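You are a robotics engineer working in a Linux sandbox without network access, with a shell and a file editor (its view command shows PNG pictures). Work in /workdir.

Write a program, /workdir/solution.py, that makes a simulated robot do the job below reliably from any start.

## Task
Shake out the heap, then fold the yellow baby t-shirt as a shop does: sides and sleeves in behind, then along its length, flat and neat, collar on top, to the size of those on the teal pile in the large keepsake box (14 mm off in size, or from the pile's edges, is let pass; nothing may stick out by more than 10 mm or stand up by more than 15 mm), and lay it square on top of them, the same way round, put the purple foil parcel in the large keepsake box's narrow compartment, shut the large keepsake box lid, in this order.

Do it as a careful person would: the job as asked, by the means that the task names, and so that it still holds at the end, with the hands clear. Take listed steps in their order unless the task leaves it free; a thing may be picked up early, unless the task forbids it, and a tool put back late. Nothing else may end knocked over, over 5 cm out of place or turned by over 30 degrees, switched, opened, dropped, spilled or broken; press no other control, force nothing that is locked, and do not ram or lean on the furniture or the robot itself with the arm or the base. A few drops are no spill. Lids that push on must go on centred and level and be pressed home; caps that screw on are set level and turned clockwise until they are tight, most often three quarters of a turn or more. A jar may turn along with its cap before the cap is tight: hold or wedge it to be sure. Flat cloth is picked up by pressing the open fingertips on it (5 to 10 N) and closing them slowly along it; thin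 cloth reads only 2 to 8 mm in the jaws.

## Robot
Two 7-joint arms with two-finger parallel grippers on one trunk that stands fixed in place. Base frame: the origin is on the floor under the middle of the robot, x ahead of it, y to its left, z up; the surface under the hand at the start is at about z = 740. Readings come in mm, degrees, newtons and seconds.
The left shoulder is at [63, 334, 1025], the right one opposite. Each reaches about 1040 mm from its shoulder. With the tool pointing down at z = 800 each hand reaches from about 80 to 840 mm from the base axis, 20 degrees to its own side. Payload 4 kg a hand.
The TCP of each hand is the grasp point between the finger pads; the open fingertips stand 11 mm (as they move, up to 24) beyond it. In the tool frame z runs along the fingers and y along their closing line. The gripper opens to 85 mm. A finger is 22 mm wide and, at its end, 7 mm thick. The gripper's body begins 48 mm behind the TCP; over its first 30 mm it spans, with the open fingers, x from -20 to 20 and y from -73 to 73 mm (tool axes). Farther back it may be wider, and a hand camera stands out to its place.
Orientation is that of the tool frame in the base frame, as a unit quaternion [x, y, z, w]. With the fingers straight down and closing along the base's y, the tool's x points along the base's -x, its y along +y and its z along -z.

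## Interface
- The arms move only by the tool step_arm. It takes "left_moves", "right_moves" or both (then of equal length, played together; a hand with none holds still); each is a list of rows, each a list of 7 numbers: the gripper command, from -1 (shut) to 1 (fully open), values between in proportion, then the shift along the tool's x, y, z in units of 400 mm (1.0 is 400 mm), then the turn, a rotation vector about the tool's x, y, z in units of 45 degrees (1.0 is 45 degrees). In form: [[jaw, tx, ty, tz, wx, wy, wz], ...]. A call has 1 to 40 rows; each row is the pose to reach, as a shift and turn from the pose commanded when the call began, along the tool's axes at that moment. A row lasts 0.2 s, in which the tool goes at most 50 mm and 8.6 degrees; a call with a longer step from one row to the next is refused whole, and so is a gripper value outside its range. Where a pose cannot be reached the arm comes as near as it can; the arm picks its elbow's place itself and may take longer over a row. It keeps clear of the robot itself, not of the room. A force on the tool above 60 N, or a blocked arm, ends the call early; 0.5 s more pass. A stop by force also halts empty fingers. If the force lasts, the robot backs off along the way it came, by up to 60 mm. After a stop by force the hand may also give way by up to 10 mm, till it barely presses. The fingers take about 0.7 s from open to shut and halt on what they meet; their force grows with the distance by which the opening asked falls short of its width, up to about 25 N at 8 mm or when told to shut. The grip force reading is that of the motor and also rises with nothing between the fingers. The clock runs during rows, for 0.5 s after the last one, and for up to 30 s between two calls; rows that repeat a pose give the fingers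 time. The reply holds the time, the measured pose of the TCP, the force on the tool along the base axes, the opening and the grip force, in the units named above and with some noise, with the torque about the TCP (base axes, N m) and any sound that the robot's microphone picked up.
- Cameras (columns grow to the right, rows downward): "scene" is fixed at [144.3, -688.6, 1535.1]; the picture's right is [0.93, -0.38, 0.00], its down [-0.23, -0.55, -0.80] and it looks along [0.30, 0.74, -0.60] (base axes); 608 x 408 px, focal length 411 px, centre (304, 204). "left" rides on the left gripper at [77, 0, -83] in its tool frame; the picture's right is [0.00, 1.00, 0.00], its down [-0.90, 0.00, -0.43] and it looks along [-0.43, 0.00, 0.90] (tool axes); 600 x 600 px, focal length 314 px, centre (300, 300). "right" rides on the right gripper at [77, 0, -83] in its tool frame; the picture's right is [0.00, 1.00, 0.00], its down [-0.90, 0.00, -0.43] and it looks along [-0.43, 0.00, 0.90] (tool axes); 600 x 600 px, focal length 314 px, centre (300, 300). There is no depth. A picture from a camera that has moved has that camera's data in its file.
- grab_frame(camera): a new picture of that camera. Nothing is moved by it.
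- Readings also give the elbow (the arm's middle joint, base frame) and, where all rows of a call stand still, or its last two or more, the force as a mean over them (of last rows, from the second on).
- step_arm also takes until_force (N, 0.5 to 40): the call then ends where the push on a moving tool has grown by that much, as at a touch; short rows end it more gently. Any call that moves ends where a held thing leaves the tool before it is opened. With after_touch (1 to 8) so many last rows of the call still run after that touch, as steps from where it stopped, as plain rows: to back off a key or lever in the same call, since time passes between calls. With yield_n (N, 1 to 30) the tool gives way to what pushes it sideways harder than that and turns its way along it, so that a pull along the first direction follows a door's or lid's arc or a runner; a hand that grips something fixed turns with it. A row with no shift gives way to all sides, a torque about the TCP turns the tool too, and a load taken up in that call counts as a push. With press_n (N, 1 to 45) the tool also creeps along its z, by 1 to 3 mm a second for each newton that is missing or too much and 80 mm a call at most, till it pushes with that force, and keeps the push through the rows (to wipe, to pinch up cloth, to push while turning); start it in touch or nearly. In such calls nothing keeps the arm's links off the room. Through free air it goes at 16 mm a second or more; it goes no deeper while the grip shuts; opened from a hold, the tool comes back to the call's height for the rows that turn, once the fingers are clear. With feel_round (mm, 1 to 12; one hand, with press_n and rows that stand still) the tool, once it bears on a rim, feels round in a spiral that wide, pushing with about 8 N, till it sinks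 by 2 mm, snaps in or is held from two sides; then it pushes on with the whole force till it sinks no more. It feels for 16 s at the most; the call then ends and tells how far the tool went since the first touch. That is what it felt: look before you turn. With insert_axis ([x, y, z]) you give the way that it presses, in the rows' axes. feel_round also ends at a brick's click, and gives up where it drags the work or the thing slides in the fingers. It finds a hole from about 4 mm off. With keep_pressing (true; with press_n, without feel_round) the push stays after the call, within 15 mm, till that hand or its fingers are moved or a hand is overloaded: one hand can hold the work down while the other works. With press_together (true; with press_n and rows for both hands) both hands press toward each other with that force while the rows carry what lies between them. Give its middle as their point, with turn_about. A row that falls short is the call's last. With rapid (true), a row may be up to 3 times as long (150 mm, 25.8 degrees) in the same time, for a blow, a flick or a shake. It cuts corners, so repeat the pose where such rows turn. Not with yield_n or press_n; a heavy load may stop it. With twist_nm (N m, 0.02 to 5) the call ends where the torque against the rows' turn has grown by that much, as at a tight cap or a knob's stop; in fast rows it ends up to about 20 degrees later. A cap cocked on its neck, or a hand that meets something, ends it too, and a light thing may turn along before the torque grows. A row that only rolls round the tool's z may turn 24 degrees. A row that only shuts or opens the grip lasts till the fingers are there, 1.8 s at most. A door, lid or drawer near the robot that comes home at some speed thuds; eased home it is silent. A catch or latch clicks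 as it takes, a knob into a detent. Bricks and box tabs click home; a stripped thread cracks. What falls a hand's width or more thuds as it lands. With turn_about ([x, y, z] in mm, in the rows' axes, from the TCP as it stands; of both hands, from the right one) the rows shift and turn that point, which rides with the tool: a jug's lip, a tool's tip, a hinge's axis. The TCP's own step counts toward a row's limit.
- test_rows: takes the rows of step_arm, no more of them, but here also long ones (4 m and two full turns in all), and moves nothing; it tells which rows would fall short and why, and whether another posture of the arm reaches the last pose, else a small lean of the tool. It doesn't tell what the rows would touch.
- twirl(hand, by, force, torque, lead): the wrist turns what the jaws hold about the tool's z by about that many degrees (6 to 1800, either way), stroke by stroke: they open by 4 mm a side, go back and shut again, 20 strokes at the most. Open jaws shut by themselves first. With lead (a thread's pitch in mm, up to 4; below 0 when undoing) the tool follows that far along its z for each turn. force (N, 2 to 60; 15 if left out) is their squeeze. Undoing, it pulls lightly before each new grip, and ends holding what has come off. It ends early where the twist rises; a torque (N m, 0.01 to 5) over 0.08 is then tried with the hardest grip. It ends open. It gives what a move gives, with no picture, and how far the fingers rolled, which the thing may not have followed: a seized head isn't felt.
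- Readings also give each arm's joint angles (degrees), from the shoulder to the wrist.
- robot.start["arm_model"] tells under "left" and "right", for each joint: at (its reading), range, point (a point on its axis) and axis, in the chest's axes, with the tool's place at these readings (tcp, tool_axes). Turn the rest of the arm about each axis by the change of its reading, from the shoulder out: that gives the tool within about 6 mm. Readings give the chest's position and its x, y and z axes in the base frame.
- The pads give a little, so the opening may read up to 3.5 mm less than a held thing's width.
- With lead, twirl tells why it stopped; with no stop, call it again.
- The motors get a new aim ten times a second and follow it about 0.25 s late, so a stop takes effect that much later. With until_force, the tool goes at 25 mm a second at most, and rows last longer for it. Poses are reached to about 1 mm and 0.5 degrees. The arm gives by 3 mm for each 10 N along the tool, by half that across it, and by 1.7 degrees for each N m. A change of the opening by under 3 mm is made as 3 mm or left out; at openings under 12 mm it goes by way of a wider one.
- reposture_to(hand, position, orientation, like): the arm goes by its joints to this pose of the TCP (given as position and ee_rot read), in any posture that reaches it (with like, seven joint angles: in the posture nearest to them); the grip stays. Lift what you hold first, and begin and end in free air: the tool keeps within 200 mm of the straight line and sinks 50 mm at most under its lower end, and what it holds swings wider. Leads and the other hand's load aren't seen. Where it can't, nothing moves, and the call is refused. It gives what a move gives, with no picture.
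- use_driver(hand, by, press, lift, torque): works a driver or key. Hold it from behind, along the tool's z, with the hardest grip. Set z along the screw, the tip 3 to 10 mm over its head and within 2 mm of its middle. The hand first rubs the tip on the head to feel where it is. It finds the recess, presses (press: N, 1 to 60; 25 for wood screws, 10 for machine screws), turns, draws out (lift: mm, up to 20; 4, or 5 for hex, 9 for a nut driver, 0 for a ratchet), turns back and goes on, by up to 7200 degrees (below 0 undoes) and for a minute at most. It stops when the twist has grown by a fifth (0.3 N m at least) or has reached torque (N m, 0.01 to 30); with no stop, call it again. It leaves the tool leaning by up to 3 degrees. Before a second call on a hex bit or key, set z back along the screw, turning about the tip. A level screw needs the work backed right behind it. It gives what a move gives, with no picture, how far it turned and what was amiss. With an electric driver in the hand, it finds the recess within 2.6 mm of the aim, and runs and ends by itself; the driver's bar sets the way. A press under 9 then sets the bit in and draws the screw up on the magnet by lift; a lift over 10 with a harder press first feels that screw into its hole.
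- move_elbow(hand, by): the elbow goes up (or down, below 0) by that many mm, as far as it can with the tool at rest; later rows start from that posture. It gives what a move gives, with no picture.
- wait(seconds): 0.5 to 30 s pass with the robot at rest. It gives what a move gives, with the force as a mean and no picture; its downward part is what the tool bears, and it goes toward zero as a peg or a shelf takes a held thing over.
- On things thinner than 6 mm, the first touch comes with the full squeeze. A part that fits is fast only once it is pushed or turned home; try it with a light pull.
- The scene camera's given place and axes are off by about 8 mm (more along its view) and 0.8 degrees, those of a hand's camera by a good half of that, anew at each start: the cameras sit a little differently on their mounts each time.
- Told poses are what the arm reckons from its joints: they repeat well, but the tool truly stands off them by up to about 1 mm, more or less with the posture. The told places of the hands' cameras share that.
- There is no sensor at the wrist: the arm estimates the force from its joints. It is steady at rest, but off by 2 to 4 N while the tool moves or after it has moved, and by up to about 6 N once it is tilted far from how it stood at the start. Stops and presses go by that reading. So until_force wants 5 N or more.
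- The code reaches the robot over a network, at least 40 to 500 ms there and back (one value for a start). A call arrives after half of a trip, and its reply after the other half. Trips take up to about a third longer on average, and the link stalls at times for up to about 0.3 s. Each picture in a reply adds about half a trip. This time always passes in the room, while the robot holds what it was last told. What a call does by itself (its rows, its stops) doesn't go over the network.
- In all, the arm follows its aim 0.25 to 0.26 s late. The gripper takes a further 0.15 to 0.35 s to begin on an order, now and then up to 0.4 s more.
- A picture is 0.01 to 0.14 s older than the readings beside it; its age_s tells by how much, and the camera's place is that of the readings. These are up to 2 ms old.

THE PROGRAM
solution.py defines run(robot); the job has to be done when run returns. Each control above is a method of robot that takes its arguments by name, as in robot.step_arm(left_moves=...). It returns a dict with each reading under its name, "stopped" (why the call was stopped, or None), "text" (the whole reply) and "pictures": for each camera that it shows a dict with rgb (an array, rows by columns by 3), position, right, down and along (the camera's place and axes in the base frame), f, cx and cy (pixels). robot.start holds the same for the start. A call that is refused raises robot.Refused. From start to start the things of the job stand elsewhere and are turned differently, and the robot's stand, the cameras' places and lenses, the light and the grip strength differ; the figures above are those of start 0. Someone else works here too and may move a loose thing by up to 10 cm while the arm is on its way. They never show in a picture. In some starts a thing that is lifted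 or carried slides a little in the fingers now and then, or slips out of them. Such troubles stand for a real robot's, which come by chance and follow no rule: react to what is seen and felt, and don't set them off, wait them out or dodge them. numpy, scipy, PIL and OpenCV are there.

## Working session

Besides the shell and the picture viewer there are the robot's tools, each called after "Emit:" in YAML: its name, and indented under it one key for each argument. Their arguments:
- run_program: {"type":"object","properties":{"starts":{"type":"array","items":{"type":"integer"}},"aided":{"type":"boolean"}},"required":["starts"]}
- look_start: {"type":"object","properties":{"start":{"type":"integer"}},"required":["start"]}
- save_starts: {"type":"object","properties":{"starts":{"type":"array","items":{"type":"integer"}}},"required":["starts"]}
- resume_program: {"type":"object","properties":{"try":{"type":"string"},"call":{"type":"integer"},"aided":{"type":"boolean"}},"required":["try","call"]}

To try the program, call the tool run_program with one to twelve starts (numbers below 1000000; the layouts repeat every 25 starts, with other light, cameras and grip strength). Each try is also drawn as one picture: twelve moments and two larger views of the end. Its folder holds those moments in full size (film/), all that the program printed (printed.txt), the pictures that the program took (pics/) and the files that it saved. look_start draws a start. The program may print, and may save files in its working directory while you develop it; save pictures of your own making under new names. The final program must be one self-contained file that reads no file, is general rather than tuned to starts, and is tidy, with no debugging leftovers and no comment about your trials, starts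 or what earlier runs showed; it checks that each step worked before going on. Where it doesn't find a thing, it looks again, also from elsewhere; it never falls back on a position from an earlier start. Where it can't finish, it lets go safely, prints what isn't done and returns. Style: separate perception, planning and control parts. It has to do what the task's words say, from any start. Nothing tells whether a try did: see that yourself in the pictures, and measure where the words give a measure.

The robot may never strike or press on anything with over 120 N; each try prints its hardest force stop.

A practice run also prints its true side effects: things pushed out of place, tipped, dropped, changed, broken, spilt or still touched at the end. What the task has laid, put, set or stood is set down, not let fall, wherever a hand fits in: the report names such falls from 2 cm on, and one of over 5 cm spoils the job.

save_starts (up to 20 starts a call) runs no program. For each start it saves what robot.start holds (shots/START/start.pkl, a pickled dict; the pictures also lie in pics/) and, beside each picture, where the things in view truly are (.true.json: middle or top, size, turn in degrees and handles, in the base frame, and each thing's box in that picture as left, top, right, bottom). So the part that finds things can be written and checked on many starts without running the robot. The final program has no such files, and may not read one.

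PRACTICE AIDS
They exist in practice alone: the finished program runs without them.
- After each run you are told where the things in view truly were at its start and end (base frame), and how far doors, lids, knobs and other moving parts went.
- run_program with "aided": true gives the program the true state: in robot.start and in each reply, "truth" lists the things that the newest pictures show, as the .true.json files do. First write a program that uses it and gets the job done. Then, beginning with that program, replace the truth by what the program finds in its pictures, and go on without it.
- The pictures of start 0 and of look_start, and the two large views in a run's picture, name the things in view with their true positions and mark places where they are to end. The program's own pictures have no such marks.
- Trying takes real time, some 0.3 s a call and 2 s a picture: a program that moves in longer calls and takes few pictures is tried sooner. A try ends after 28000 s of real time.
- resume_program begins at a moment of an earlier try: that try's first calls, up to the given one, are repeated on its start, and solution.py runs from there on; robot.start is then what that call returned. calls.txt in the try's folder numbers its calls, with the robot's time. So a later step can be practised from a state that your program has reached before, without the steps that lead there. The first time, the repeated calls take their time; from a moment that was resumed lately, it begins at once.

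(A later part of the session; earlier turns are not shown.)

View /workdir/view/a.png

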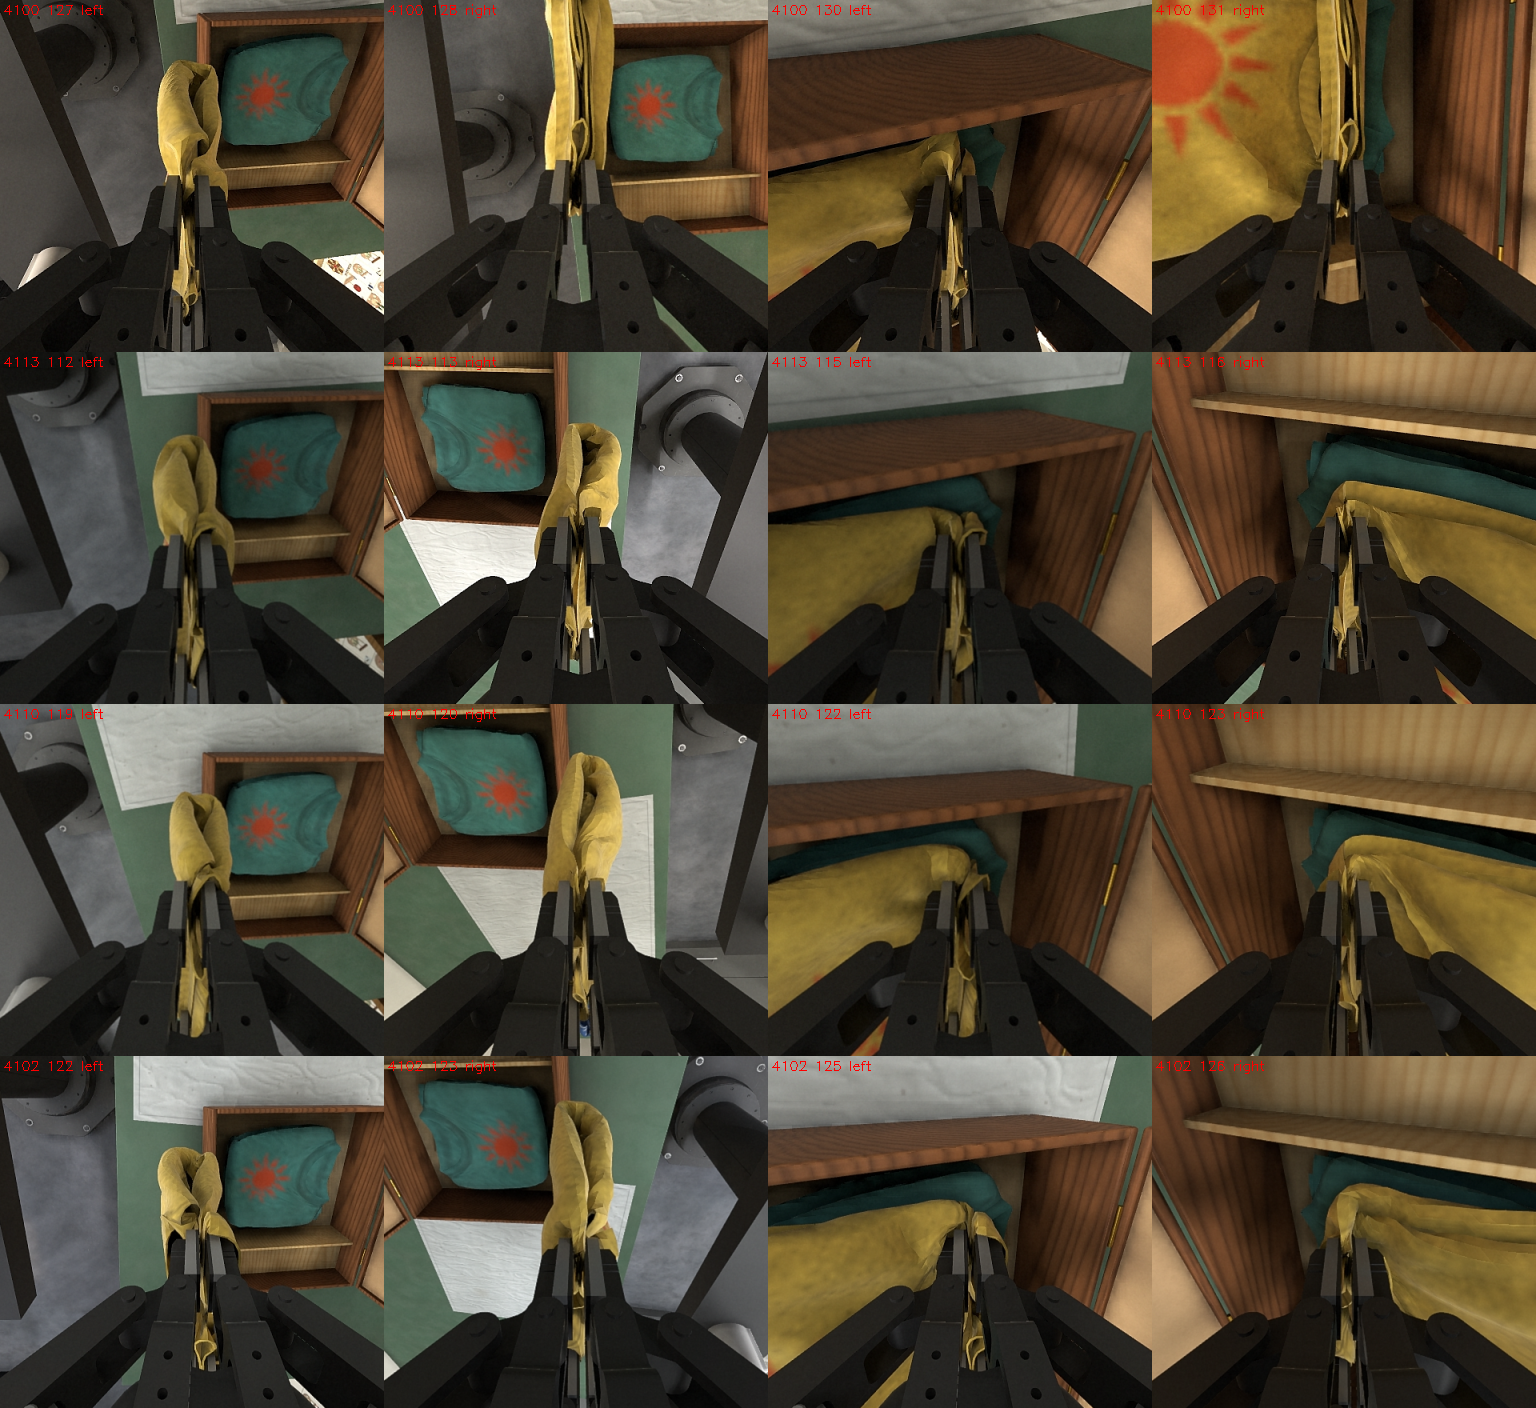

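```bash
cd /workdir; wc src/*; cat src/p0_head* src/p2_plan*
```

```text
    97    395   3040 src/p0_head.py
   583   3638  29691 src/p1_see.py
   451   3201  25373 src/p2_plan.py
   188   1225  10721 src/p3_move.py
   600   3368  32512 src/p4_job.py
  1919  11827 101337 total
"""Shake out and fold the yellow t-shirt, lay it on the pile in the keepsake box, put the
parcel in the narrow compartment and shut the lid.

Units are mm and degrees, in the base frame.  The parts are: geometry, perception (pictures to
places), planning (places to collision-free hand paths), control (paths to robot calls), and
the job, which strings them together and checks each step.
"""
from contextlib import suppress
from dataclasses import dataclass
from itertools import combinations, cycle, permutations, product

import cv2
import numpy as np
from scipy.ndimage import distance_transform_edt, map_coordinates
from scipy.optimize import least_squares, minimize
from scipy.signal import find_peaks
from scipy.spatial.transform import Rotation

HANDS = ('left', 'right')
SIDE = {'left': 1, 'right': -1}
OTHER = {'left': 'right', 'right': 'left'}
UP = np.array([0., 0., 1.])

NOMINAL_TABLE = 740.
BOX_HALF = np.array([120.5, 138.3])     # front to hinge, side to side
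BOX_HEIGHT = 84.
BOX_WALL = 6.
SLOT_OFFSET = -101.                   # middle of the narrow compartment, across the box
SLOT_WIDTH = 62.
SLOT_FLOOR = 42.
DIVIDER_OFFSET = -68.
DIVIDER_HEIGHT = 64.
LID_LENGTH = 242.
LID_THICKNESS = 20.
LID_OPEN = 102.
PILE_HEIGHT = 44.
PILE_SIZE = np.array([178., 163.])    # collar to fold, side to side
PARCEL_SIZE = np.array([90., 40., 36.])
SHIRT_LENGTH = 355.
SHIRT_WIDTH = 257.
SHIRT_SPAN = 400.
SHIRT_THICKNESS = 20.                 # when folded
FULL_DROP = 335.                      # how far the shirt hangs down from a cuff


class Setback(Exception):
    """A step did not go as planned."""


# ======================================================================================
# Geometry
# ======================================================================================

def wrap(angle, period=360.):
    return (angle + period / 2) % period - period / 2


def heading(angle):
    """Level unit vector(s) of a compass angle."""
    a = np.radians(angle)
    return np.stack([np.cos(a), np.sin(a), np.zeros_like(a)], -1)


def bearing(v):
    v = np.asarray(v, float)
    return np.degrees(np.arctan2(v[..., 1], v[..., 0]))


def length(v):
    return np.linalg.norm(v, axis=-1)


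def unit(v):
    return v / np.maximum(length(v), 1e-9)[..., None]


@dataclass
class Frame:
    """A level frame: u runs along its yaw, v to the left of that."""
    origin: np.ndarray
    yaw: float

    @property
    def axes(self):
        return np.array([heading(self.yaw), heading(self.yaw + 90.), UP])

    def at(self, u, v, height=0.):
        return self.origin + np.stack(np.broadcast_arrays(u, v, height), -1) @ self.axes

    def local(self, points):
        return (np.asarray(points) - self.origin) @ self.axes.T


def lid_point(box, out, across, angle=LID_OPEN, above=0.):
    """A point of the lid, `out` from the hinge and `above` its underside."""
    c, s = np.cos(np.radians(angle)), np.sin(np.radians(angle))
    return box.at(BOX_HALF[0] - out * c + above * s, across, BOX_HEIGHT + out * s + above * c)


# ======================================================================================
# Planning
#
# A hand's pose is [x, y, z, roll, lean_x, lean_y]: the tip of the shut fingers, the compass
# angle of the camera's side (the jaws close across it), and the lean of the fingers from
# straight down, as a level vector in degrees.
# ======================================================================================

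TIP = 24.                                   # from the TCP to the tip of the shut fingers
CAMERA = np.array([77., 0., -83. - TIP])    # from that tip, in the tool's axes
WIDE_OPEN = 85.
HOVER = 60.                                 # height from which a hand comes straight down
PARCEL_BITE = 18.
LID_JAWS = 44.
SHOULDER_BITE = 56.                         # how far short of the collar's end the hem is laid
ONTO_PILE = ((-150., 225., 5.), (-133., 176., 5.), (-56., 131., 12.), (3., 75., 20.), (32., 34., 25.), (40., 17., 25.))


def pose(point, roll, lean=0., toward=None):
    return np.r_[point, roll, lean * heading(roll if toward is None else toward)[:2]]


def shifted(hand_pose, by):
    return hand_pose + np.r_[by, 0., 0., 0.]


def withdrawn(hand_pose, distance):
    return shifted(hand_pose, -distance * tool_axes(hand_pose)[:, 2])


def turned(hand_pose, points, by, tilt=np.zeros(3)):
    """A pose taken to other points, turned about the vertical and leant on by a level vector."""
    lean = length(hand_pose[4:]) * heading(bearing(hand_pose[4:]) + by) + tilt
    return np.concatenate([points, np.r_[hand_pose[3] + by, lean[:2]] + 0. * points], -1)


def pose_of(tip, axes, roll_near=0.):
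    """The poses of a tool with these axes, their roll counted from near a given one."""
    camera, fingers = axes[..., 0], axes[..., 2]
    lean = np.degrees(np.arccos(np.clip(-fingers[..., 2:], -1., 1.))) * heading(bearing(fingers))[..., :2]
    unrolled = tool_axes(np.concatenate([tip, 0. * lean[..., :1], lean], -1))
    roll = np.degrees(np.arctan2(-np.sum(camera * unrolled[..., 1], -1), np.sum(camera * unrolled[..., 0], -1)))
    return np.concatenate([tip, roll_near + wrap(roll[..., None] - roll_near), lean], -1)


def tool_axes(poses):
    """The tool's x, y and z as the columns of a matrix, for each pose."""
    flat = np.reshape(poses, (-1, 6))
    tilt = Rotation.from_rotvec(np.c_[flat[:, 5], -flat[:, 4], np.zeros(len(flat))], degrees=True)
    x = heading(flat[:, 3])
    upright = np.stack([x, np.cross(x, UP), np.broadcast_to(-UP, x.shape)], -1)
    return (tilt.as_matrix() @ upright).reshape(np.shape(poses)[:-1] + (3, 3))


def finger_reach(opening):
    """How far the fingertips stand beyond the TCP."""
    return TIP - 13. * (opening / WIDE_OPEN) ** 2.6


def pressing(goal, opening, depth):
    """The pose at which the lowest corner of the fingertips is that far below the goal's tip."""
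    corner = 11. * np.sin(np.radians(length(goal[4:])))
    return shifted(goal, tool_axes(goal)[:, 2] * (TIP - finger_reach(opening)) + (corner - depth) * UP)


def row_count(a, b, pace=45., turn=8.4):
    """How many rows it takes from one pose to another."""
    lean = length(b[4:] - a[4:])
    return int(np.ceil(max(1., (length(b[:3] - a[:3]) + .42 * lean) / pace, (abs(b[3] - a[3]) + lean) / turn)))


def fit_batched(residuals, count, step, bound, rounds=30, tolerance=.004):
    """Least squares from zero, for residuals that take many trial vectors at once."""
    def slopes(x):
        values = residuals(x + np.vstack([np.zeros(count), step * np.eye(count)]))
        return (values[1:] - values[0]).T / step

    return least_squares(lambda x: residuals(x[None])[0], np.zeros(count), slopes, bounds=(-bound, bound),
                         x_scale=bound / 2.5, max_nfev=rounds, ftol=tolerance)


class Arm:
    """One arm with its elbow up: where its links lie and how near its limits are."""

    def __init__(self, start, hand):
        model = start['arm_model'][hand]
        joints = np.array(model['point'], float)
        self.hand = hand
        self.shoulder = np.array(start['chest position']) + joints[1] @ np.array(start['chest axes'])
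        self.upper, self.fore = length(joints[3] - joints[1]), length(joints[5] - joints[3])
        self.hand_length = length(np.array(model['tcp']) - joints[5]) + TIP

    def links(self, poses, axes):
        wrist = poses[..., :3] - self.hand_length * axes[..., 2]
        span = length(wrist - self.shoulder)[..., None]
        along = (wrist - self.shoulder) / span
        out = np.minimum((self.upper ** 2 - self.fore ** 2 + span ** 2) / (2 * span), self.upper)
        rise = np.sqrt(np.maximum(self.upper ** 2 - out ** 2, 0.))
        return self.shoulder + out * along + rise * unit(UP - along * along[..., 2:]), wrist

    @staticmethod
    def wrist_angles(forearm, axes):
        """How far the wrist is bent, and the tool rolled."""
        hinge = np.cross(forearm, axes[..., 2])
        return np.degrees([np.arccos(np.clip(np.sum(forearm * axes[..., 2], -1), -1., 1.)),
                           np.arctan2(np.sum(hinge * axes[..., 0], -1), -np.sum(hinge * axes[..., 1], -1))])

    def margin(self, elbow, wrist, axes):
        """The distance from the nearest limit of reach or joint, or from a straight wrist, in mm or their like."""
        span, forearm = length(wrist - self.shoulder), unit(wrist - elbow)
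        bend, twist = self.wrist_angles(forearm, axes)
        below = np.cross(unit(np.cross(UP, wrist - self.shoulder)), forearm)
        droop = np.degrees(np.arctan2(np.sum(axes[..., 2] * below, -1), np.sum(axes[..., 2] * forearm, -1)))
        return np.min([self.upper + self.fore - 8. - span, span - 260., length(wrist[..., :2]) - 230., 3. * (117. - bend),
                       2. * (172. - abs(twist)) + 4. * np.maximum(25. - bend, 0.) ** 2,
                       np.maximum(14. + .8 * droop, 11.)], 0)

    def spheres(self, poses, axes, elbow, wrist, opening):
        """Centres and radii of spheres that hold fingers (the first four), hand and arm."""
        w = opening / 2
        paired = [(0., w + 2., -13., 9.), (0., w + 6., -33., 11.), (0., w + 15., -56., 16.),
                  (0., .6 * w + 24., -88., 22.), (52., 24., -205., 24.)]
        hand = np.array([(x, s * y, z, r) for x, y, z, r in paired for s in (1, -1)] +
                        [(*CAMERA, 26.), (0., 0., -125., 42.)] + [(0., 0., z, 46.) for z in (-175., -228., -280.)])
        arm = [wrist + f * (elbow - wrist) for f in (0., .2, .4, .7, 1.)] + [(elbow + self.shoulder) / 2]
        centres = poses[..., None, :3] + hand[:, :3] @ np.swapaxes(axes, -1, -2)
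        return np.concatenate([centres, np.stack(arm, -2)], -2), np.r_[hand[:, 3], np.full(len(arm), 47.)]

    def facing(self, hand_pose):
        """The compass angle from the shoulder to the wrist."""
        return bearing(self.links(hand_pose, tool_axes(hand_pose))[1] - self.shoulder)

    def unwound(self, hand_pose):
        """The same pose, with its roll counted from the middle of the last joint's range."""
        facing, unwound = self.facing(hand_pose), np.array(hand_pose)
        unwound[..., 3] = facing + wrap(unwound[..., 3] - facing)
        return unwound

    def elbow_up_joints(self, hand_pose):
        axes, facing = tool_axes(hand_pose), self.facing(hand_pose)
        elbow, wrist = self.links(hand_pose, axes)
        upper, forearm, normal = unit(elbow - self.shoulder), unit(wrist - elbow), heading(facing + 90.)
        tilts = np.degrees(np.arctan2([upper @ heading(facing), forearm @ heading(facing)], [upper[2], forearm[2]]))
        swivel = np.degrees(np.arctan2(axes[:, 2] @ normal, axes[:, 2] @ np.cross(normal, forearm)))
        (bend, twist), side = self.wrist_angles(forearm, axes), SIDE[self.hand]
        return [-side * facing, tilts[0], 0., wrap(tilts[1] - tilts[0]), side * swivel, bend, -side * twist]


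class Room:
    """What the arms must keep clear of: the table and some blocks."""

    def __init__(self, table, box=None, parcel=None, hollow=False, lid=True):
        self.table, self.blocks = table, []
        if box is not None and hollow:
            a, b, t = *BOX_HALF, BOX_WALL / 2
            for s in (1, -1):
                self.add(box, (s * (a - t), 0.), (t, b), BOX_HEIGHT)
                self.add(box, (0., s * (b - t)), (a, t), BOX_HEIGHT)
            self.add(box, (0., DIVIDER_OFFSET), (a, 2.), DIVIDER_HEIGHT)
        elif box is not None:
            self.add(box, (0., 0.), BOX_HALF, BOX_HEIGHT + (0. if lid else LID_THICKNESS))
        if box is not None and lid:
            middle = lid_point(box, LID_LENGTH / 2 + 4., 0., above=30.)
            axes = unit(np.array([lid_point(box, 1., 0.), lid_point(box, 0., 1.), lid_point(box, 0., 0., above=1.)])
                        - lid_point(box, 0., 0.))
            self.blocks.append((middle, axes, np.array([LID_LENGTH / 2 + 6., BOX_HALF[1], 30.])))
        if parcel is not None:
            self.add(parcel, (0., 0.), PARCEL_SIZE[:2] / 2, PARCEL_SIZE[2])

    def add(self, frame, middle, half, height):
        self.blocks.append((frame.at(*middle, height / 2), frame.axes, np.r_[half, height / 2]))

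    def distance(self, points):
        nearest = np.full(points.shape[:-1], 500.)
        for middle, axes, half in self.blocks:
            out = abs((points - middle) @ axes.T) - half
            nearest = np.minimum(nearest, length(np.maximum(out, 0.)) + np.minimum(out.max(-1), 0.))
        return nearest

    def clearance(self, centres, radii):
        over_table = (centres[..., 4:, 2] - radii[4:]).min(-1) - self.table + 10.
        return np.minimum((self.distance(centres) - radii).min(-1), over_table)


class Planner:
    """Chooses hand poses and paths that are within reach and clear of the room and each other."""
    WANTED = 22.
    HOPELESS = 75.

    def __init__(self, start, room):
        self.arms = {hand: Arm(start, hand) for hand in HANDS}
        self.room = room

    def body(self, hand, poses, opening):
        """An arm's leeway from its limits and from the room, and its spheres."""
        arm, axes = self.arms[hand], tool_axes(poses)
        elbow, wrist = arm.links(poses, axes)
        centres, radii = arm.spheres(poses, axes, elbow, wrist, opening)
        return arm.margin(elbow, wrist, axes), self.room.clearance(centres, radii), (centres, radii)

    @staticmethod
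    def gap(one, other):
        (a, ra), (b, rb) = one, other
        squares = (a * a).sum(-1)[..., :, None] + (b * b).sum(-1)[..., None, :] - 2 * a @ np.swapaxes(b, -1, -2)
        return (np.sqrt(np.maximum(squares, 0.)) - ra[:, None] - rb).min((-1, -2))

    def trouble(self, leeway):
        return (np.maximum(self.WANTED - leeway, 0.) / 7.) ** 2 + (np.maximum(6. - leeway, 0.) / 1.5) ** 2

    def choose(self, options, opening):
        """The cheapest option for each hand.

        options: hand -> (poses, costs), where each option is a run of poses that must all be
        feasible.  Returns hand -> run, and the cost.
        """
        best = {}
        for hand, (runs, costs) in options.items():
            reach, clear, (centres, radii) = self.body(hand, runs, opening)
            costs = costs + (self.trouble(reach) + self.trouble(clear)).max(1)
            keep = np.argsort(costs)[:60]
            best[hand] = runs[keep], costs[keep], centres[keep], radii
        if len(best) == 1:
            (hand, (runs, costs, _, _)), = best.items()
            return {hand: runs[0]}, costs[0]
        (left, left_costs, a, ra), (right, right_costs, b, rb) = best['left'], best['right']
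        total = left_costs[:, None] + right_costs + self.trouble(self.gap((a[:, None], ra), (b[None], rb))).max(-1)
        i, j = np.unravel_index(total.argmin(), total.shape)
        return {'left': left[i], 'right': right[j]}, total[i, j]

    def decide(self, alternatives, opening):
        """The runs of the cheapest of several sets of options, if they can be reached at all."""
        runs, cost = min((self.choose(options, opening) for options in alternatives), key=lambda choice: choice[1])
        if cost > self.HOPELESS:
            raise Setback('the cloth lies out of reach')
        return runs

    def either_hand(self, points, rolls, opening, favourite='left', **freedom):
        """The hand that is better placed for a run of points, and its poses there."""
        options = {hand: self.grip_options(hand, points, rolls, **freedom) for hand in HANDS}
        (hand, run), = self.decide([{hand: (runs, costs + (hand != favourite))}
                                    for hand, (runs, costs) in options.items()], opening).items()
        return hand, run

    def grip_options(self, hand, points, rolls, play=90., lean_most=50., stiffness=24.):
        """Poses over the points, near one of the rolls, leaning only about the jaws' closing line."""
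        offs = [s * off for off in (10., 20., 30., 45., 60., 75., 90.) if off <= play for s in (1, -1)]
        rank, off, lean = np.array(list(product(range(len(rolls)), [0.] + offs, np.arange(-lean_most, lean_most + 1., 5.)))).T
        roll = np.array(rolls)[rank.astype(int)] + off
        runs = np.zeros((len(roll), len(points), 6))
        runs[..., :3], runs[..., 4:] = points, (lean[:, None] * heading(roll))[:, None, :2]
        runs[..., 3] = roll[:, None]
        runs[..., 3] = self.arms[hand].unwound(runs[:, 0])[:, 3:4]
        return runs, .3 * rank + (off / stiffness) ** 2 + (lean / 22.) ** 2

    def pair_options(self, frame, places):
        """Grips for both hands side by side, at (u, half their distance), closing along u."""
        return {hand: self.grip_options(hand, [frame.at(u, SIDE[hand] * v) for u, v in places],
                                        [frame.yaw - SIDE[hand] * 90., frame.yaw + SIDE[hand] * 90.])
                for hand in HANDS}

    def abreast(self, frame, half, steps, held):
        """Ways for both hands along the frame through (u, height), as they are held or leant aside for room."""
        u, height = np.array(steps).T
        tilts = np.array([0., 10., 20., 30., -10.])
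        options = {hand: (np.array([turned(held[hand], frame.at(u, side * half, height), 0., side * tilt * frame.axes[1])
                                    for tilt in tilts]), (tilts / 8.) ** 2) for hand, side in SIDE.items()}
        return self.choose(options, 0.)[0]

    def parking(self, hand, beside, busy):
        """Where an idle hand is out of the view of a point and clear of the other hand's poses."""
        ys = np.arange(np.clip(SIDE[hand] * beside[1] + 360., 230., 650.), 760., 50.)
        poses = np.array([pose((400., SIDE[hand] * y, self.room.table + 420.), SIDE[hand] * 20., 8., 0.) for y in ys])
        gaps = self.gap(self.body(hand, poses[:, None], WIDE_OPEN)[2], self.body(OTHER[hand], np.array(busy), WIDE_OPEN)[2])
        return self.arms[hand].unwound(poses[np.minimum(gaps.min(1), 90.).argmax()])

    def viewpoint(self, hand, target, distance, sight=-UP, roll=None):
        """A pose whose camera sees the target from that far off, as nearly along `sight` as may be."""
        grid = np.array(list(product(np.arange(-90., 91., 15.), *[np.arange(-40., 41., 8.)] * 2)))
        poses = np.c_[np.zeros((len(grid), 3)), grid]
        poses[:, 3] += bearing(target - self.arms[hand].shoulder) if roll is None else roll
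        axes = tool_axes(poses)
        rays = axes @ np.array([-np.sin(np.radians(8.)), 0., np.cos(np.radians(8.))])
        poses[:, :3] = target - distance * rays - axes @ CAMERA
        off = np.degrees(np.arccos(np.clip(rays @ unit(sight), -1., 1.)))
        costs = (off / 8.) ** 2 + (grid[:, 0] / (70. if roll is None else 20.)) ** 2
        return self.arms[hand].unwound(self.choose({hand: (poses[:, None], costs)}, WIDE_OPEN)[0][hand][0])

    def ease(self, ways, slack, openings, lowest=-np.inf):
        """Bend both hands' ways, each entry by about its slack at the most, till they run free.

        ways, slack: arrays (hand, waypoint, 6).  Returns the new ways and by how much they still
        fall short of being free.
        """
        steps = [max(row_count(way[k], way[k + 1], 40., 10.) for way in ways) + 1 for k in range(ways.shape[1] - 1)]
        marks = np.concatenate([k + np.arange(n) / n for k, n in enumerate(steps)] + [[len(steps)]])
        blend = np.maximum(1. - abs(marks[:, None] - np.arange(ways.shape[1])), 0.)
        free = slack > 0

        def bent(x):
            trial = np.repeat(ways[None], len(x), 0)
            trial[:, free] += x * slack[free]
            return trial

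        def leeways(x):
            poses = blend @ bent(x)
            bodies = [self.body(hand, poses[:, i], openings[hand]) for i, hand in enumerate(HANDS)]
            return np.stack([*bodies[0][:2], *bodies[1][:2], self.gap(bodies[0][2], bodies[1][2]),
                             poses[..., 2].min(1) - lowest + self.WANTED], -1)

        def residuals(x):
            short = np.maximum(self.WANTED - leeways(x), 0.).reshape(len(x), -1)
            return np.c_[x, short / 6.]

        x = np.zeros(free.sum())
        leeway = leeways(x[None])[0]
        ends = leeway[0] if free[:, -1].any() else np.minimum(leeway[0], np.maximum(leeway[-1], 0.))
        if len(x) and np.any(leeway < self.WANTED - 5.):
            x = fit_batched(residuals, len(x), .02, 2.5, 14, .02).x
            leeway = leeways(x[None])[0]
        return bent(x[None])[0], (np.minimum(ends - 1., 10.) - leeway).max()

    def route(self, now, goals, openings):
        """Free ways for empty hands from where they are to their goals."""
        a = np.array([now[hand] for hand in HANDS])
        b = np.array([goals.get(hand, now[hand]) for hand in HANDS])
        moves = np.array([[hand in goals] for hand in HANDS])
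        lowest = min(self.room.table + 50., a[:, 2].min(), b[:, 2].min())
        best = self.ease(np.stack([a, b], 1), np.zeros((2, 2, 6)), openings, lowest)
        for lift, back in ((50., 0.), (170., 60.), (330., 0.), (200., 200.), (330., 200.)):
            if best[1] <= 0.:
                break
            vias = np.stack([a + f * (b - a) for f in (.1, .5, .9)], 1)
            vias[..., 2] = np.maximum(vias[..., 2], self.room.table + 60. + lift)
            vias[..., 0] = np.minimum(vias[..., 0], np.maximum(vias[..., 0] - back, 300.))
            vias = np.where(moves[..., None], vias, a[:, None])
            slack = np.zeros((2, 5, 6))
            slack[:, 1:4] = moves[..., None] * np.array([70., 70., 70., 25., 18., 18.])
            trial = self.ease(np.concatenate([a[:, None], vias, b[:, None]], 1), slack, openings, lowest)
            best = min(best, trial, key=lambda t: t[1])
        return best


def plan_lane(table, near, box, parcel, start):
    """The place to fold at: a frame on the table's near edge, between box and parcel."""
    planner = Planner(start, Room(table, box, parcel))
    u = np.arange(50., 411., 20.)[:, None]
    v = np.interp(u, (50., 130., 300., 330., 410.), (110., 205., 195., 140., 135.)) * np.linspace(-1., 1., 11)

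    def room_cost(lane):
        spare = planner.room.distance(lane.at(u, v, 20.)).min()
        return (max(60. - spare, 0.) / 12.) ** 2 + (lane.yaw / 8.) ** 2

    def reach_cost(lane):
        return sum(weight * planner.choose(planner.pair_options(lane, [place]), 40.)[1]
                   for place, weight in (((392., 62.), .5), ((395., 112.), .3), ((295., 185.), .2)))

    lanes = [Frame(np.array([near, box.at(0., BOX_HALF[1])[1] + y, table]), yaw)
             for y, yaw in product(np.arange(170., 351., 20.), (-8., 0., 8., 16.))]
    return min(sorted(lanes, key=room_cost)[:12], key=lambda lane: room_cost(lane) + reach_cost(lane))


def plan_side_views(planner, grip, drop):
    """Three level poses of the left hand, side by side, that face a hanging shirt that far below its grip."""
    rows = [np.array([pose(Frame(grip, yaw).at(-235., v, -drop), yaw, 90.) for v in (105., 5., -95.)])
            for yaw in (-90., -100., -80., -110.)]
    return max(rows, key=lambda row: min(np.min(planner.body('left', row, WIDE_OPEN)[:2]), 11.))


def flip_arc(start, end, drop, lean):
    """The way of a pinched edge that is turned over from one pose to another, ending leant onward."""
    span, back = length((end - start)[:2]), unit((start - end)[:2])
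    end = end + np.r_[0., 0., drop, 0., (lean - end[4:] @ back) * back]
    return [shifted(start + f * (end - start), rise * span * UP)
            for f, rise in ((.08, .2), (.3, .38), (.55, .41), (.85, .22), (1., 0.))]


def plan_last_fold(planner, strip, pile, hem_u, half):
    """Each hand's poses from the hem, over the shoulder (at 2) and aloft, down onto the pile, and their cost.

    Best are upright jaws that close along the shirt.  At the hem, at the shoulder, before the box
    and on the pile they are turned and leant sideways as far as reach and room require.
    """
    u, height, forward = np.array(ONTO_PILE).T
    stage = np.r_[0., .4, 1., 1., 1., 1.33, 1.67, np.linspace(2., 3., len(u))]
    blend = np.maximum(1. - abs(stage[:, None] - np.arange(4)), 0.)
    yaws = strip.yaw + wrap(pile.yaw - strip.yaw) * blend[:, 2:].sum(1)
    forward = np.r_[0., 3., np.full(5, 7.), forward]
    points = {}
    for hand, side in SIDE.items():
        folding = strip.at([hem_u[hand], .7 * hem_u[hand], SHOULDER_BITE, SHOULDER_BITE + 110., SHOULDER_BITE + 110.],
                           side * half, [0., 110., 0., 160., 280.])
        laying = pile.at(u, side * half, height)
        points[hand] = np.vstack([folding, np.linspace(folding[-1], laying[0], 4)[1:-1], laying])

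    def poses(x, hand, quarter):
        skew, sideways, onward = (x[:, part] @ blend[:, stages].T for part, stages in (
            (np.s_[:4], np.s_[:]), (np.s_[4:8], np.s_[:]), (np.s_[8:], np.s_[2:])))
        roll = yaws + skew + quarter
        lean = sideways[..., None] * heading(roll) + (forward + onward)[..., None] * heading(yaws + skew)
        return np.concatenate([points[hand] + 0. * lean, roll[..., None], lean[..., :2]], -1)

    def residuals(x, quarters):
        parts, spheres = [], []
        for hand, quarter, own in zip(HANDS, quarters, (x[:, :10], x[:, 10:])):
            run = poses(own, hand, quarter)
            reach, clear, body = planner.body(hand, run, 34.)
            smoothing = planner.body(hand, shifted(run[:, -1], 35. * pile.axes[0]), 34.)[0]
            spheres.append(body)
            parts += [own / [22., 10., 25., 12., 26., 24., 40., 28., 14., 12.], np.diff(own[:, :4]) / [20., 18., 18.],
                      np.diff(own[:, 4:8]) / [22., 16., 16.], np.sqrt(planner.trouble(np.c_[reach, smoothing, clear]) / 2.)]
        return np.hstack([*parts, np.sqrt(planner.trouble(planner.gap(*spheres)) / 4.)])

    fits = [(fit_batched(lambda x: residuals(x, quarters), 20, .3, 60.), quarters) for quarters in product((-90., 90.), repeat=2)]
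    fit, quarters = min(fits, key=lambda f: f[0].cost)
    runs = {hand: poses(own[None], hand, quarter)[0] for hand, quarter, own in zip(HANDS, quarters, fit.x.reshape(2, 10))}
    return {hand: run + (planner.arms[hand].unwound(run[0]) - run[0]) for hand, run in runs.items()}, 2 * fit.cost


def plan_transfer(planner, hand, source, target):
    """Poses of a hand that grips the parcel across its width at two places, and their cost."""
    runs, costs = [], []
    for first, second, lean in product((0., 180.), (0., 180.), np.arange(-40., 41., 5.)):
        tip = PARCEL_SIZE[2] - PARCEL_BITE + 7. * abs(np.sin(np.radians(lean)))
        runs.append([planner.arms[hand].unwound(pose(frame.at(0., 0., tip + above), frame.yaw + flip, lean))
                     for frame, flip, above in ((source, first, HOVER), (target, second, HOVER))])
        costs.append((lean / 18.) ** 2 + abs(runs[-1][1][3] - runs[-1][0][3]) / 180.)
    chosen, cost = planner.choose({hand: (np.array(runs), np.array(costs))}, 50.)
    return shifted(chosen[hand], -HOVER * UP), cost


def plan_lid(planner, box):
    """A hand and its way round the lid's arc, with its jaws loosely round a free corner."""
    angles, progress = np.linspace(LID_OPEN, 5.6, 12), np.linspace(0., 1., 12)[:, None]
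    hinge = lid_point(box, 0., 0.)
    out, above = lid_point(box, 1., 0., angles) - hinge, lid_point(box, 0., 0., angles, 1.) - hinge
    runs, costs = [], []
    for side, camera, first, last, skew in product((1, -1), (1, -1), (10., 35., 60., 85.), (5., 25., 45., 65.), (0., 15., 30.)):
        slant, tilt = np.radians(first + progress * (last - first)), np.radians(skew) * (1. - progress)
        inward = -np.cos(slant) * side * box.axes[1] - np.sin(slant) * out
        fingers = np.cos(tilt) * inward + np.sin(tilt) * above
        closing = camera * (np.cos(tilt) * above - np.sin(tilt) * inward)
        tips = lid_point(box, LID_LENGTH - 18., side * (BOX_HALF[1] - 18.), angles, LID_THICKNESS / 2 + 9. * np.tan(tilt[:, 0]))
        run = pose_of(tips, np.stack([np.cross(closing, fingers), closing, fingers], -1))
        run[:, 3] = np.unwrap(run[:, 3], period=360.)
        runs.append([withdrawn(run[0], 75.), *run, withdrawn(run[-1], 55.)])
        costs.append(abs(last - first) / 60. + (skew / 20.) ** 2)
    plans = [planner.choose({hand: (np.array(runs), np.array(costs))}, LID_JAWS) for hand in HANDS]
    (hand, run), = min(plans, key=lambda plan: plan[1])[0].items()
    return hand, run + (planner.arms[hand].unwound(run[0]) - run[0])
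```

```bash
cd /workdir; cat src/p3_move*
```

```text
# ======================================================================================
# Control
# ======================================================================================

class Hands:
    """Drives the arms along poses and keeps track of what they were last told."""

    def __init__(self, robot, planner):
        self.robot, self.planner, self.reading = robot, planner, robot.start
        self.pose = {hand: self.measured(hand) for hand in HANDS}
        self.opening = {hand: min(self.width(hand), WIDE_OPEN) for hand in HANDS}
        self.mount = {hand: np.zeros(6) for hand in HANDS}

    def width(self, hand):
        return self.reading[hand + '_gripper_width']

    def holds_cloth(self, hand):
        return self.width(hand) > .9

    def holds_parcel(self, hand):
        return self.width(hand) > self.opening[hand] + 1.2

    def measured(self, hand):
        axes = Rotation.from_quat(self.reading[hand + '_ee_rot']).as_matrix()
        tip = np.array(self.reading[hand + '_position']) + TIP * axes[:, 2]
        facing = self.planner.arms[hand].facing(pose_of(tip, axes))
        return pose_of(tip, axes, facing - SIDE[hand] * self.reading[hand + '_joint angles'][6])

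    def look(self, hand):
        return Picture(self.robot.grab_frame(camera=hand)['pictures'][hand], self.mount[hand])

    def play(self, tracks, **options):
        """Run rows of (pose, opening); returns whether a wanted touch ended them."""
        count = max(map(len, tracks.values()))
        tracks = {hand: rows + rows[-1:] * (count - len(rows)) for hand, rows in tracks.items()}
        for first in range(0, count, 40):
            batch = {hand: rows[first:first + 40] for hand, rows in tracks.items()}
            moves = {hand + '_moves': [self.row(hand, *row) for row in rows] for hand, rows in batch.items()}
            try:
                self.reading = self.robot.step_arm(**moves, **options)
            except self.robot.Refused as refusal:
                raise Setback(f'a move was refused: {refusal}') from refusal
            for hand, rows in batch.items():
                self.pose[hand], self.opening[hand] = rows[-1]
            astray = max(length(self.measured(hand)[:3] - self.pose[hand][:3]) for hand in batch) > 15.
            if self.reading['stopped'] or astray:
                self.pose.update({hand: self.measured(hand) for hand in batch})
                if 'until_force' in options and self.reading['stopped']:
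                    return True
                raise Setback(f"a move ended early: {self.reading['stopped'] or 'out of reach'}")
        return False

    def row(self, hand, goal, opening):
        here, there = tool_axes(self.pose[hand]), tool_axes(goal)
        shift = (goal[:3] - TIP * there[:, 2] - self.pose[hand][:3] + TIP * here[:, 2]) @ here
        turn = Rotation.from_matrix(here.T @ there).as_rotvec(degrees=True)
        return np.r_[np.clip(2 * opening / WIDE_OPEN - 1., -1., 1.), shift / 400., turn / 45.].tolist()

    def tracks(self, ways, pace=45., opening=None):
        """Rows through the hands' waypoints, which they pass together."""
        ways = {hand: [self.pose[hand], *way] for hand, way in ways.items()}
        tracks = {hand: [] for hand in ways}
        for k in range(min(map(len, ways.values())) - 1):
            count = max(row_count(way[k], way[k + 1], pace) for way in ways.values())
            for hand, way in ways.items():
                width = self.opening[hand] if opening is None else opening
                tracks[hand] += [(way[k] + (way[k + 1] - way[k]) * (i + 1) / count, width) for i in range(count)]
        return tracks

    def follow(self, ways, pace=45., opening=None, **options):
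        return self.play(self.tracks(ways, pace, opening), **options)

    def eased(self, ways, slack):
        """Waypoints bent by their slack as far as reach and clearance need it, and what they still lack."""
        count = len(next(iter(ways.values())))
        given = np.array([[self.pose[hand], *ways.get(hand, [self.pose[hand]] * count)] for hand in HANDS])
        slacks = np.zeros_like(given)
        slacks[[hand in ways for hand in HANDS], 1:] = slack
        eased, short = self.planner.ease(given, slacks, self.opening)
        return {hand: eased[i, 1:] for i, hand in enumerate(HANDS) if hand in ways}, short

    def carry(self, ways, slack=(0., 0., 0., 0., 14., 14.), pace=40.):
        self.mend_postures()
        ways, short = self.eased(ways, slack)
        if short > 16.:
            raise Setback('there is no free way for the hands')
        self.follow(ways, pace)

    def travel(self, goals, opening=None):
        """Go to the goals by a free way."""
        goals = {hand: self.planner.arms[hand].unwound(goal) for hand, goal in goals.items()}
        widths = {hand: self.opening[hand] if opening is None or hand not in goals else opening for hand in HANDS}
        ways, short = self.planner.route(self.pose, goals, widths)
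        if short > 12.:
            raise Setback('there is no free way for the hands')
        self.mend_postures()
        tracks = self.tracks({hand: ways[i, 1:] for i, hand in enumerate(HANDS) if hand in goals}, 48., opening)
        for hand, rows in tracks.items():
            rows[:len(rows) // 3] = [(at, min(width, self.opening[hand])) for at, width in rows[:len(rows) // 3]]
        self.play(tracks)
        self.mend_postures()

    def mend_postures(self):
        """Bring an arm whose elbow or wrist has wandered back to the posture that is planned with."""
        room = self.planner.room
        for hand, here in list(self.pose.items()):
            joints = self.reading[hand + '_joint angles']
            off = self.planner.arms[hand].links(here, tool_axes(here))[0] - self.reading[hand + '_elbow']
            wound_up = joints[1] < -30. or abs(joints[2]) > 75. or joints[5] < -35.
            in_free_air = self.opening[hand] > 0 and here[2] > room.table + 330. and room.distance(here[:3]) > 150.
            with suppress(self.robot.Refused, Setback):
                if wound_up and in_free_air:
                    self.reposture(hand, here)
                elif length(off) > 70. and length(here[4:]) < 70. and not wound_up:
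                    self.reading = self.robot.move_elbow(hand=hand, by=float(np.clip(off[2] + 6., -400., 400.)))

    def reposture(self, hand, goal):
        arm = self.planner.arms[hand]
        goal = arm.unwound(goal)
        axes = tool_axes(goal)
        try:
            self.reading = self.robot.reposture_to(
                hand=hand, position=(goal[:3] - TIP * axes[:, 2]).tolist(),
                orientation=Rotation.from_matrix(axes).as_quat().tolist(),
                like=[float(q) for q in arm.elbow_up_joints(goal)])
        except self.robot.Refused as refusal:
            raise Setback(f'a change of posture was refused: {refusal}') from refusal
        self.pose[hand] = self.measured(hand) if self.reading['stopped'] else goal

    def set_jaws(self, hands, opening):
        self.play({hand: [(self.pose[hand], opening)] for hand in hands})

    def wait(self, seconds):
        self.reading = self.robot.wait(seconds=seconds)

    def touch_down(self, hand, depth, force=6.):
        """Lower a hand till it touches something; returns its tip's height, or None."""
        touched = self.follow({hand: [shifted(self.pose[hand], -depth * UP)]}, 3., until_force=force)
        return self.measured(hand)[2] if touched else None

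    def pinch(self, goals, opening=40., press=3.5):
        """From just above the goals, press the open fingertips on the cloth and shut them along it."""
        tracks = self.tracks({hand: [pressing(goal, opening, press - 26.)] for hand, goal in goals.items()}, 40., opening)
        for hand, goal in goals.items():
            tracks[hand] += [(pressing(goal, opening, press - above), opening) for above in (14., 7., 3., 0., 0.)]
            tracks[hand] += [(pressing(goal, width, press), width) for width in (.68 * opening, 14., 0.)]
        self.play(tracks)
        return all(self.holds_cloth(hand) for hand in goals)

    def gather(self, goals, toward, opening, press):
        """Pin the held edge at the goals with one finger, while the other reaches out and draws in what lies below."""
        strokes = [(0., 9.), (0., 6.), *((width, 6.) for width in np.linspace(14., opening, 4)), (opening, 6.),
                   (opening, 3.), (opening, 0.), (opening, 0.), *((width, 0.) for width in np.arange(opening - 4., 11., -4.)), (0., 0.)]
        tracks = self.tracks({hand: [pressing(goal, 0., press - 16.)] for hand, goal in goals.items()}, 30.)
        for hand, goal in goals.items():
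            closing = tool_axes(goal)[:, 1]
            closing *= np.sign(closing @ toward)
            tracks[hand] += [(pressing(shifted(goal, closing * width / 2), width, press - above), width) for width, above in strokes]
            tracks[hand] += tracks[hand][-1:]
        self.play(tracks)
        return all(self.holds_cloth(hand) for hand in goals)

    def shake(self, hands, direction):
        """Flap what the hands hold."""
        swing = [-100., 0., -100., 0., -100., 0., -50., -50.]
        self.play({hand: [(shifted(self.pose[hand], d * direction), 0.) for d in swing] for hand in hands}, rapid=True)

    def release(self, hands, opening, onward=np.zeros(3), rise=60.):
        """Open the jaws and draw them along the cloth, which rolls its edge out, then lift them off."""
        way = [.35 * onward, .7 * onward, onward, 1.1 * onward + .15 * rise * UP, 1.1 * onward + rise * UP]
        self.opening.update(dict.fromkeys(hands, opening))
        ways, _ = self.eased({hand: [shifted(self.pose[hand], by) for by in way] for hand in hands}, (0., 0., 0., 0., 5., 5.))
        self.follow({hand: [self.pose[hand], *ways[hand]] for hand in hands})

    def unpinch(self, onward):
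        """Open both hands' jaws away from their near fingers, which keep the cloth down and then smooth it out."""
        strokes = [*((width, 0., 0.) for width in (14., 24., 34., 44., 54., 54.)), (54., 5., 2.), (54., 10., 4.),
                   (48., 16., 5.), (42., 22., 5.), (36., 28., 5.), (30., 34., 5.), (27., 38., 5.), (24., 41., 5.),
                   (24., 41., 14.), (24., 41., 30.), (24., 35., 60.), (24., 25., 90.)]
        tracks = {}
        for hand, here in self.pose.items():
            _, closing, fingers = tool_axes(here).T
            closing = closing * np.sign(closing @ onward)
            tracks[hand] = [(shifted(here, closing * width / 2 + fingers * (TIP - finger_reach(width)) + ahead * onward + above * UP), width)
                            for width, ahead, above in strokes]
        self.play(tracks)
```

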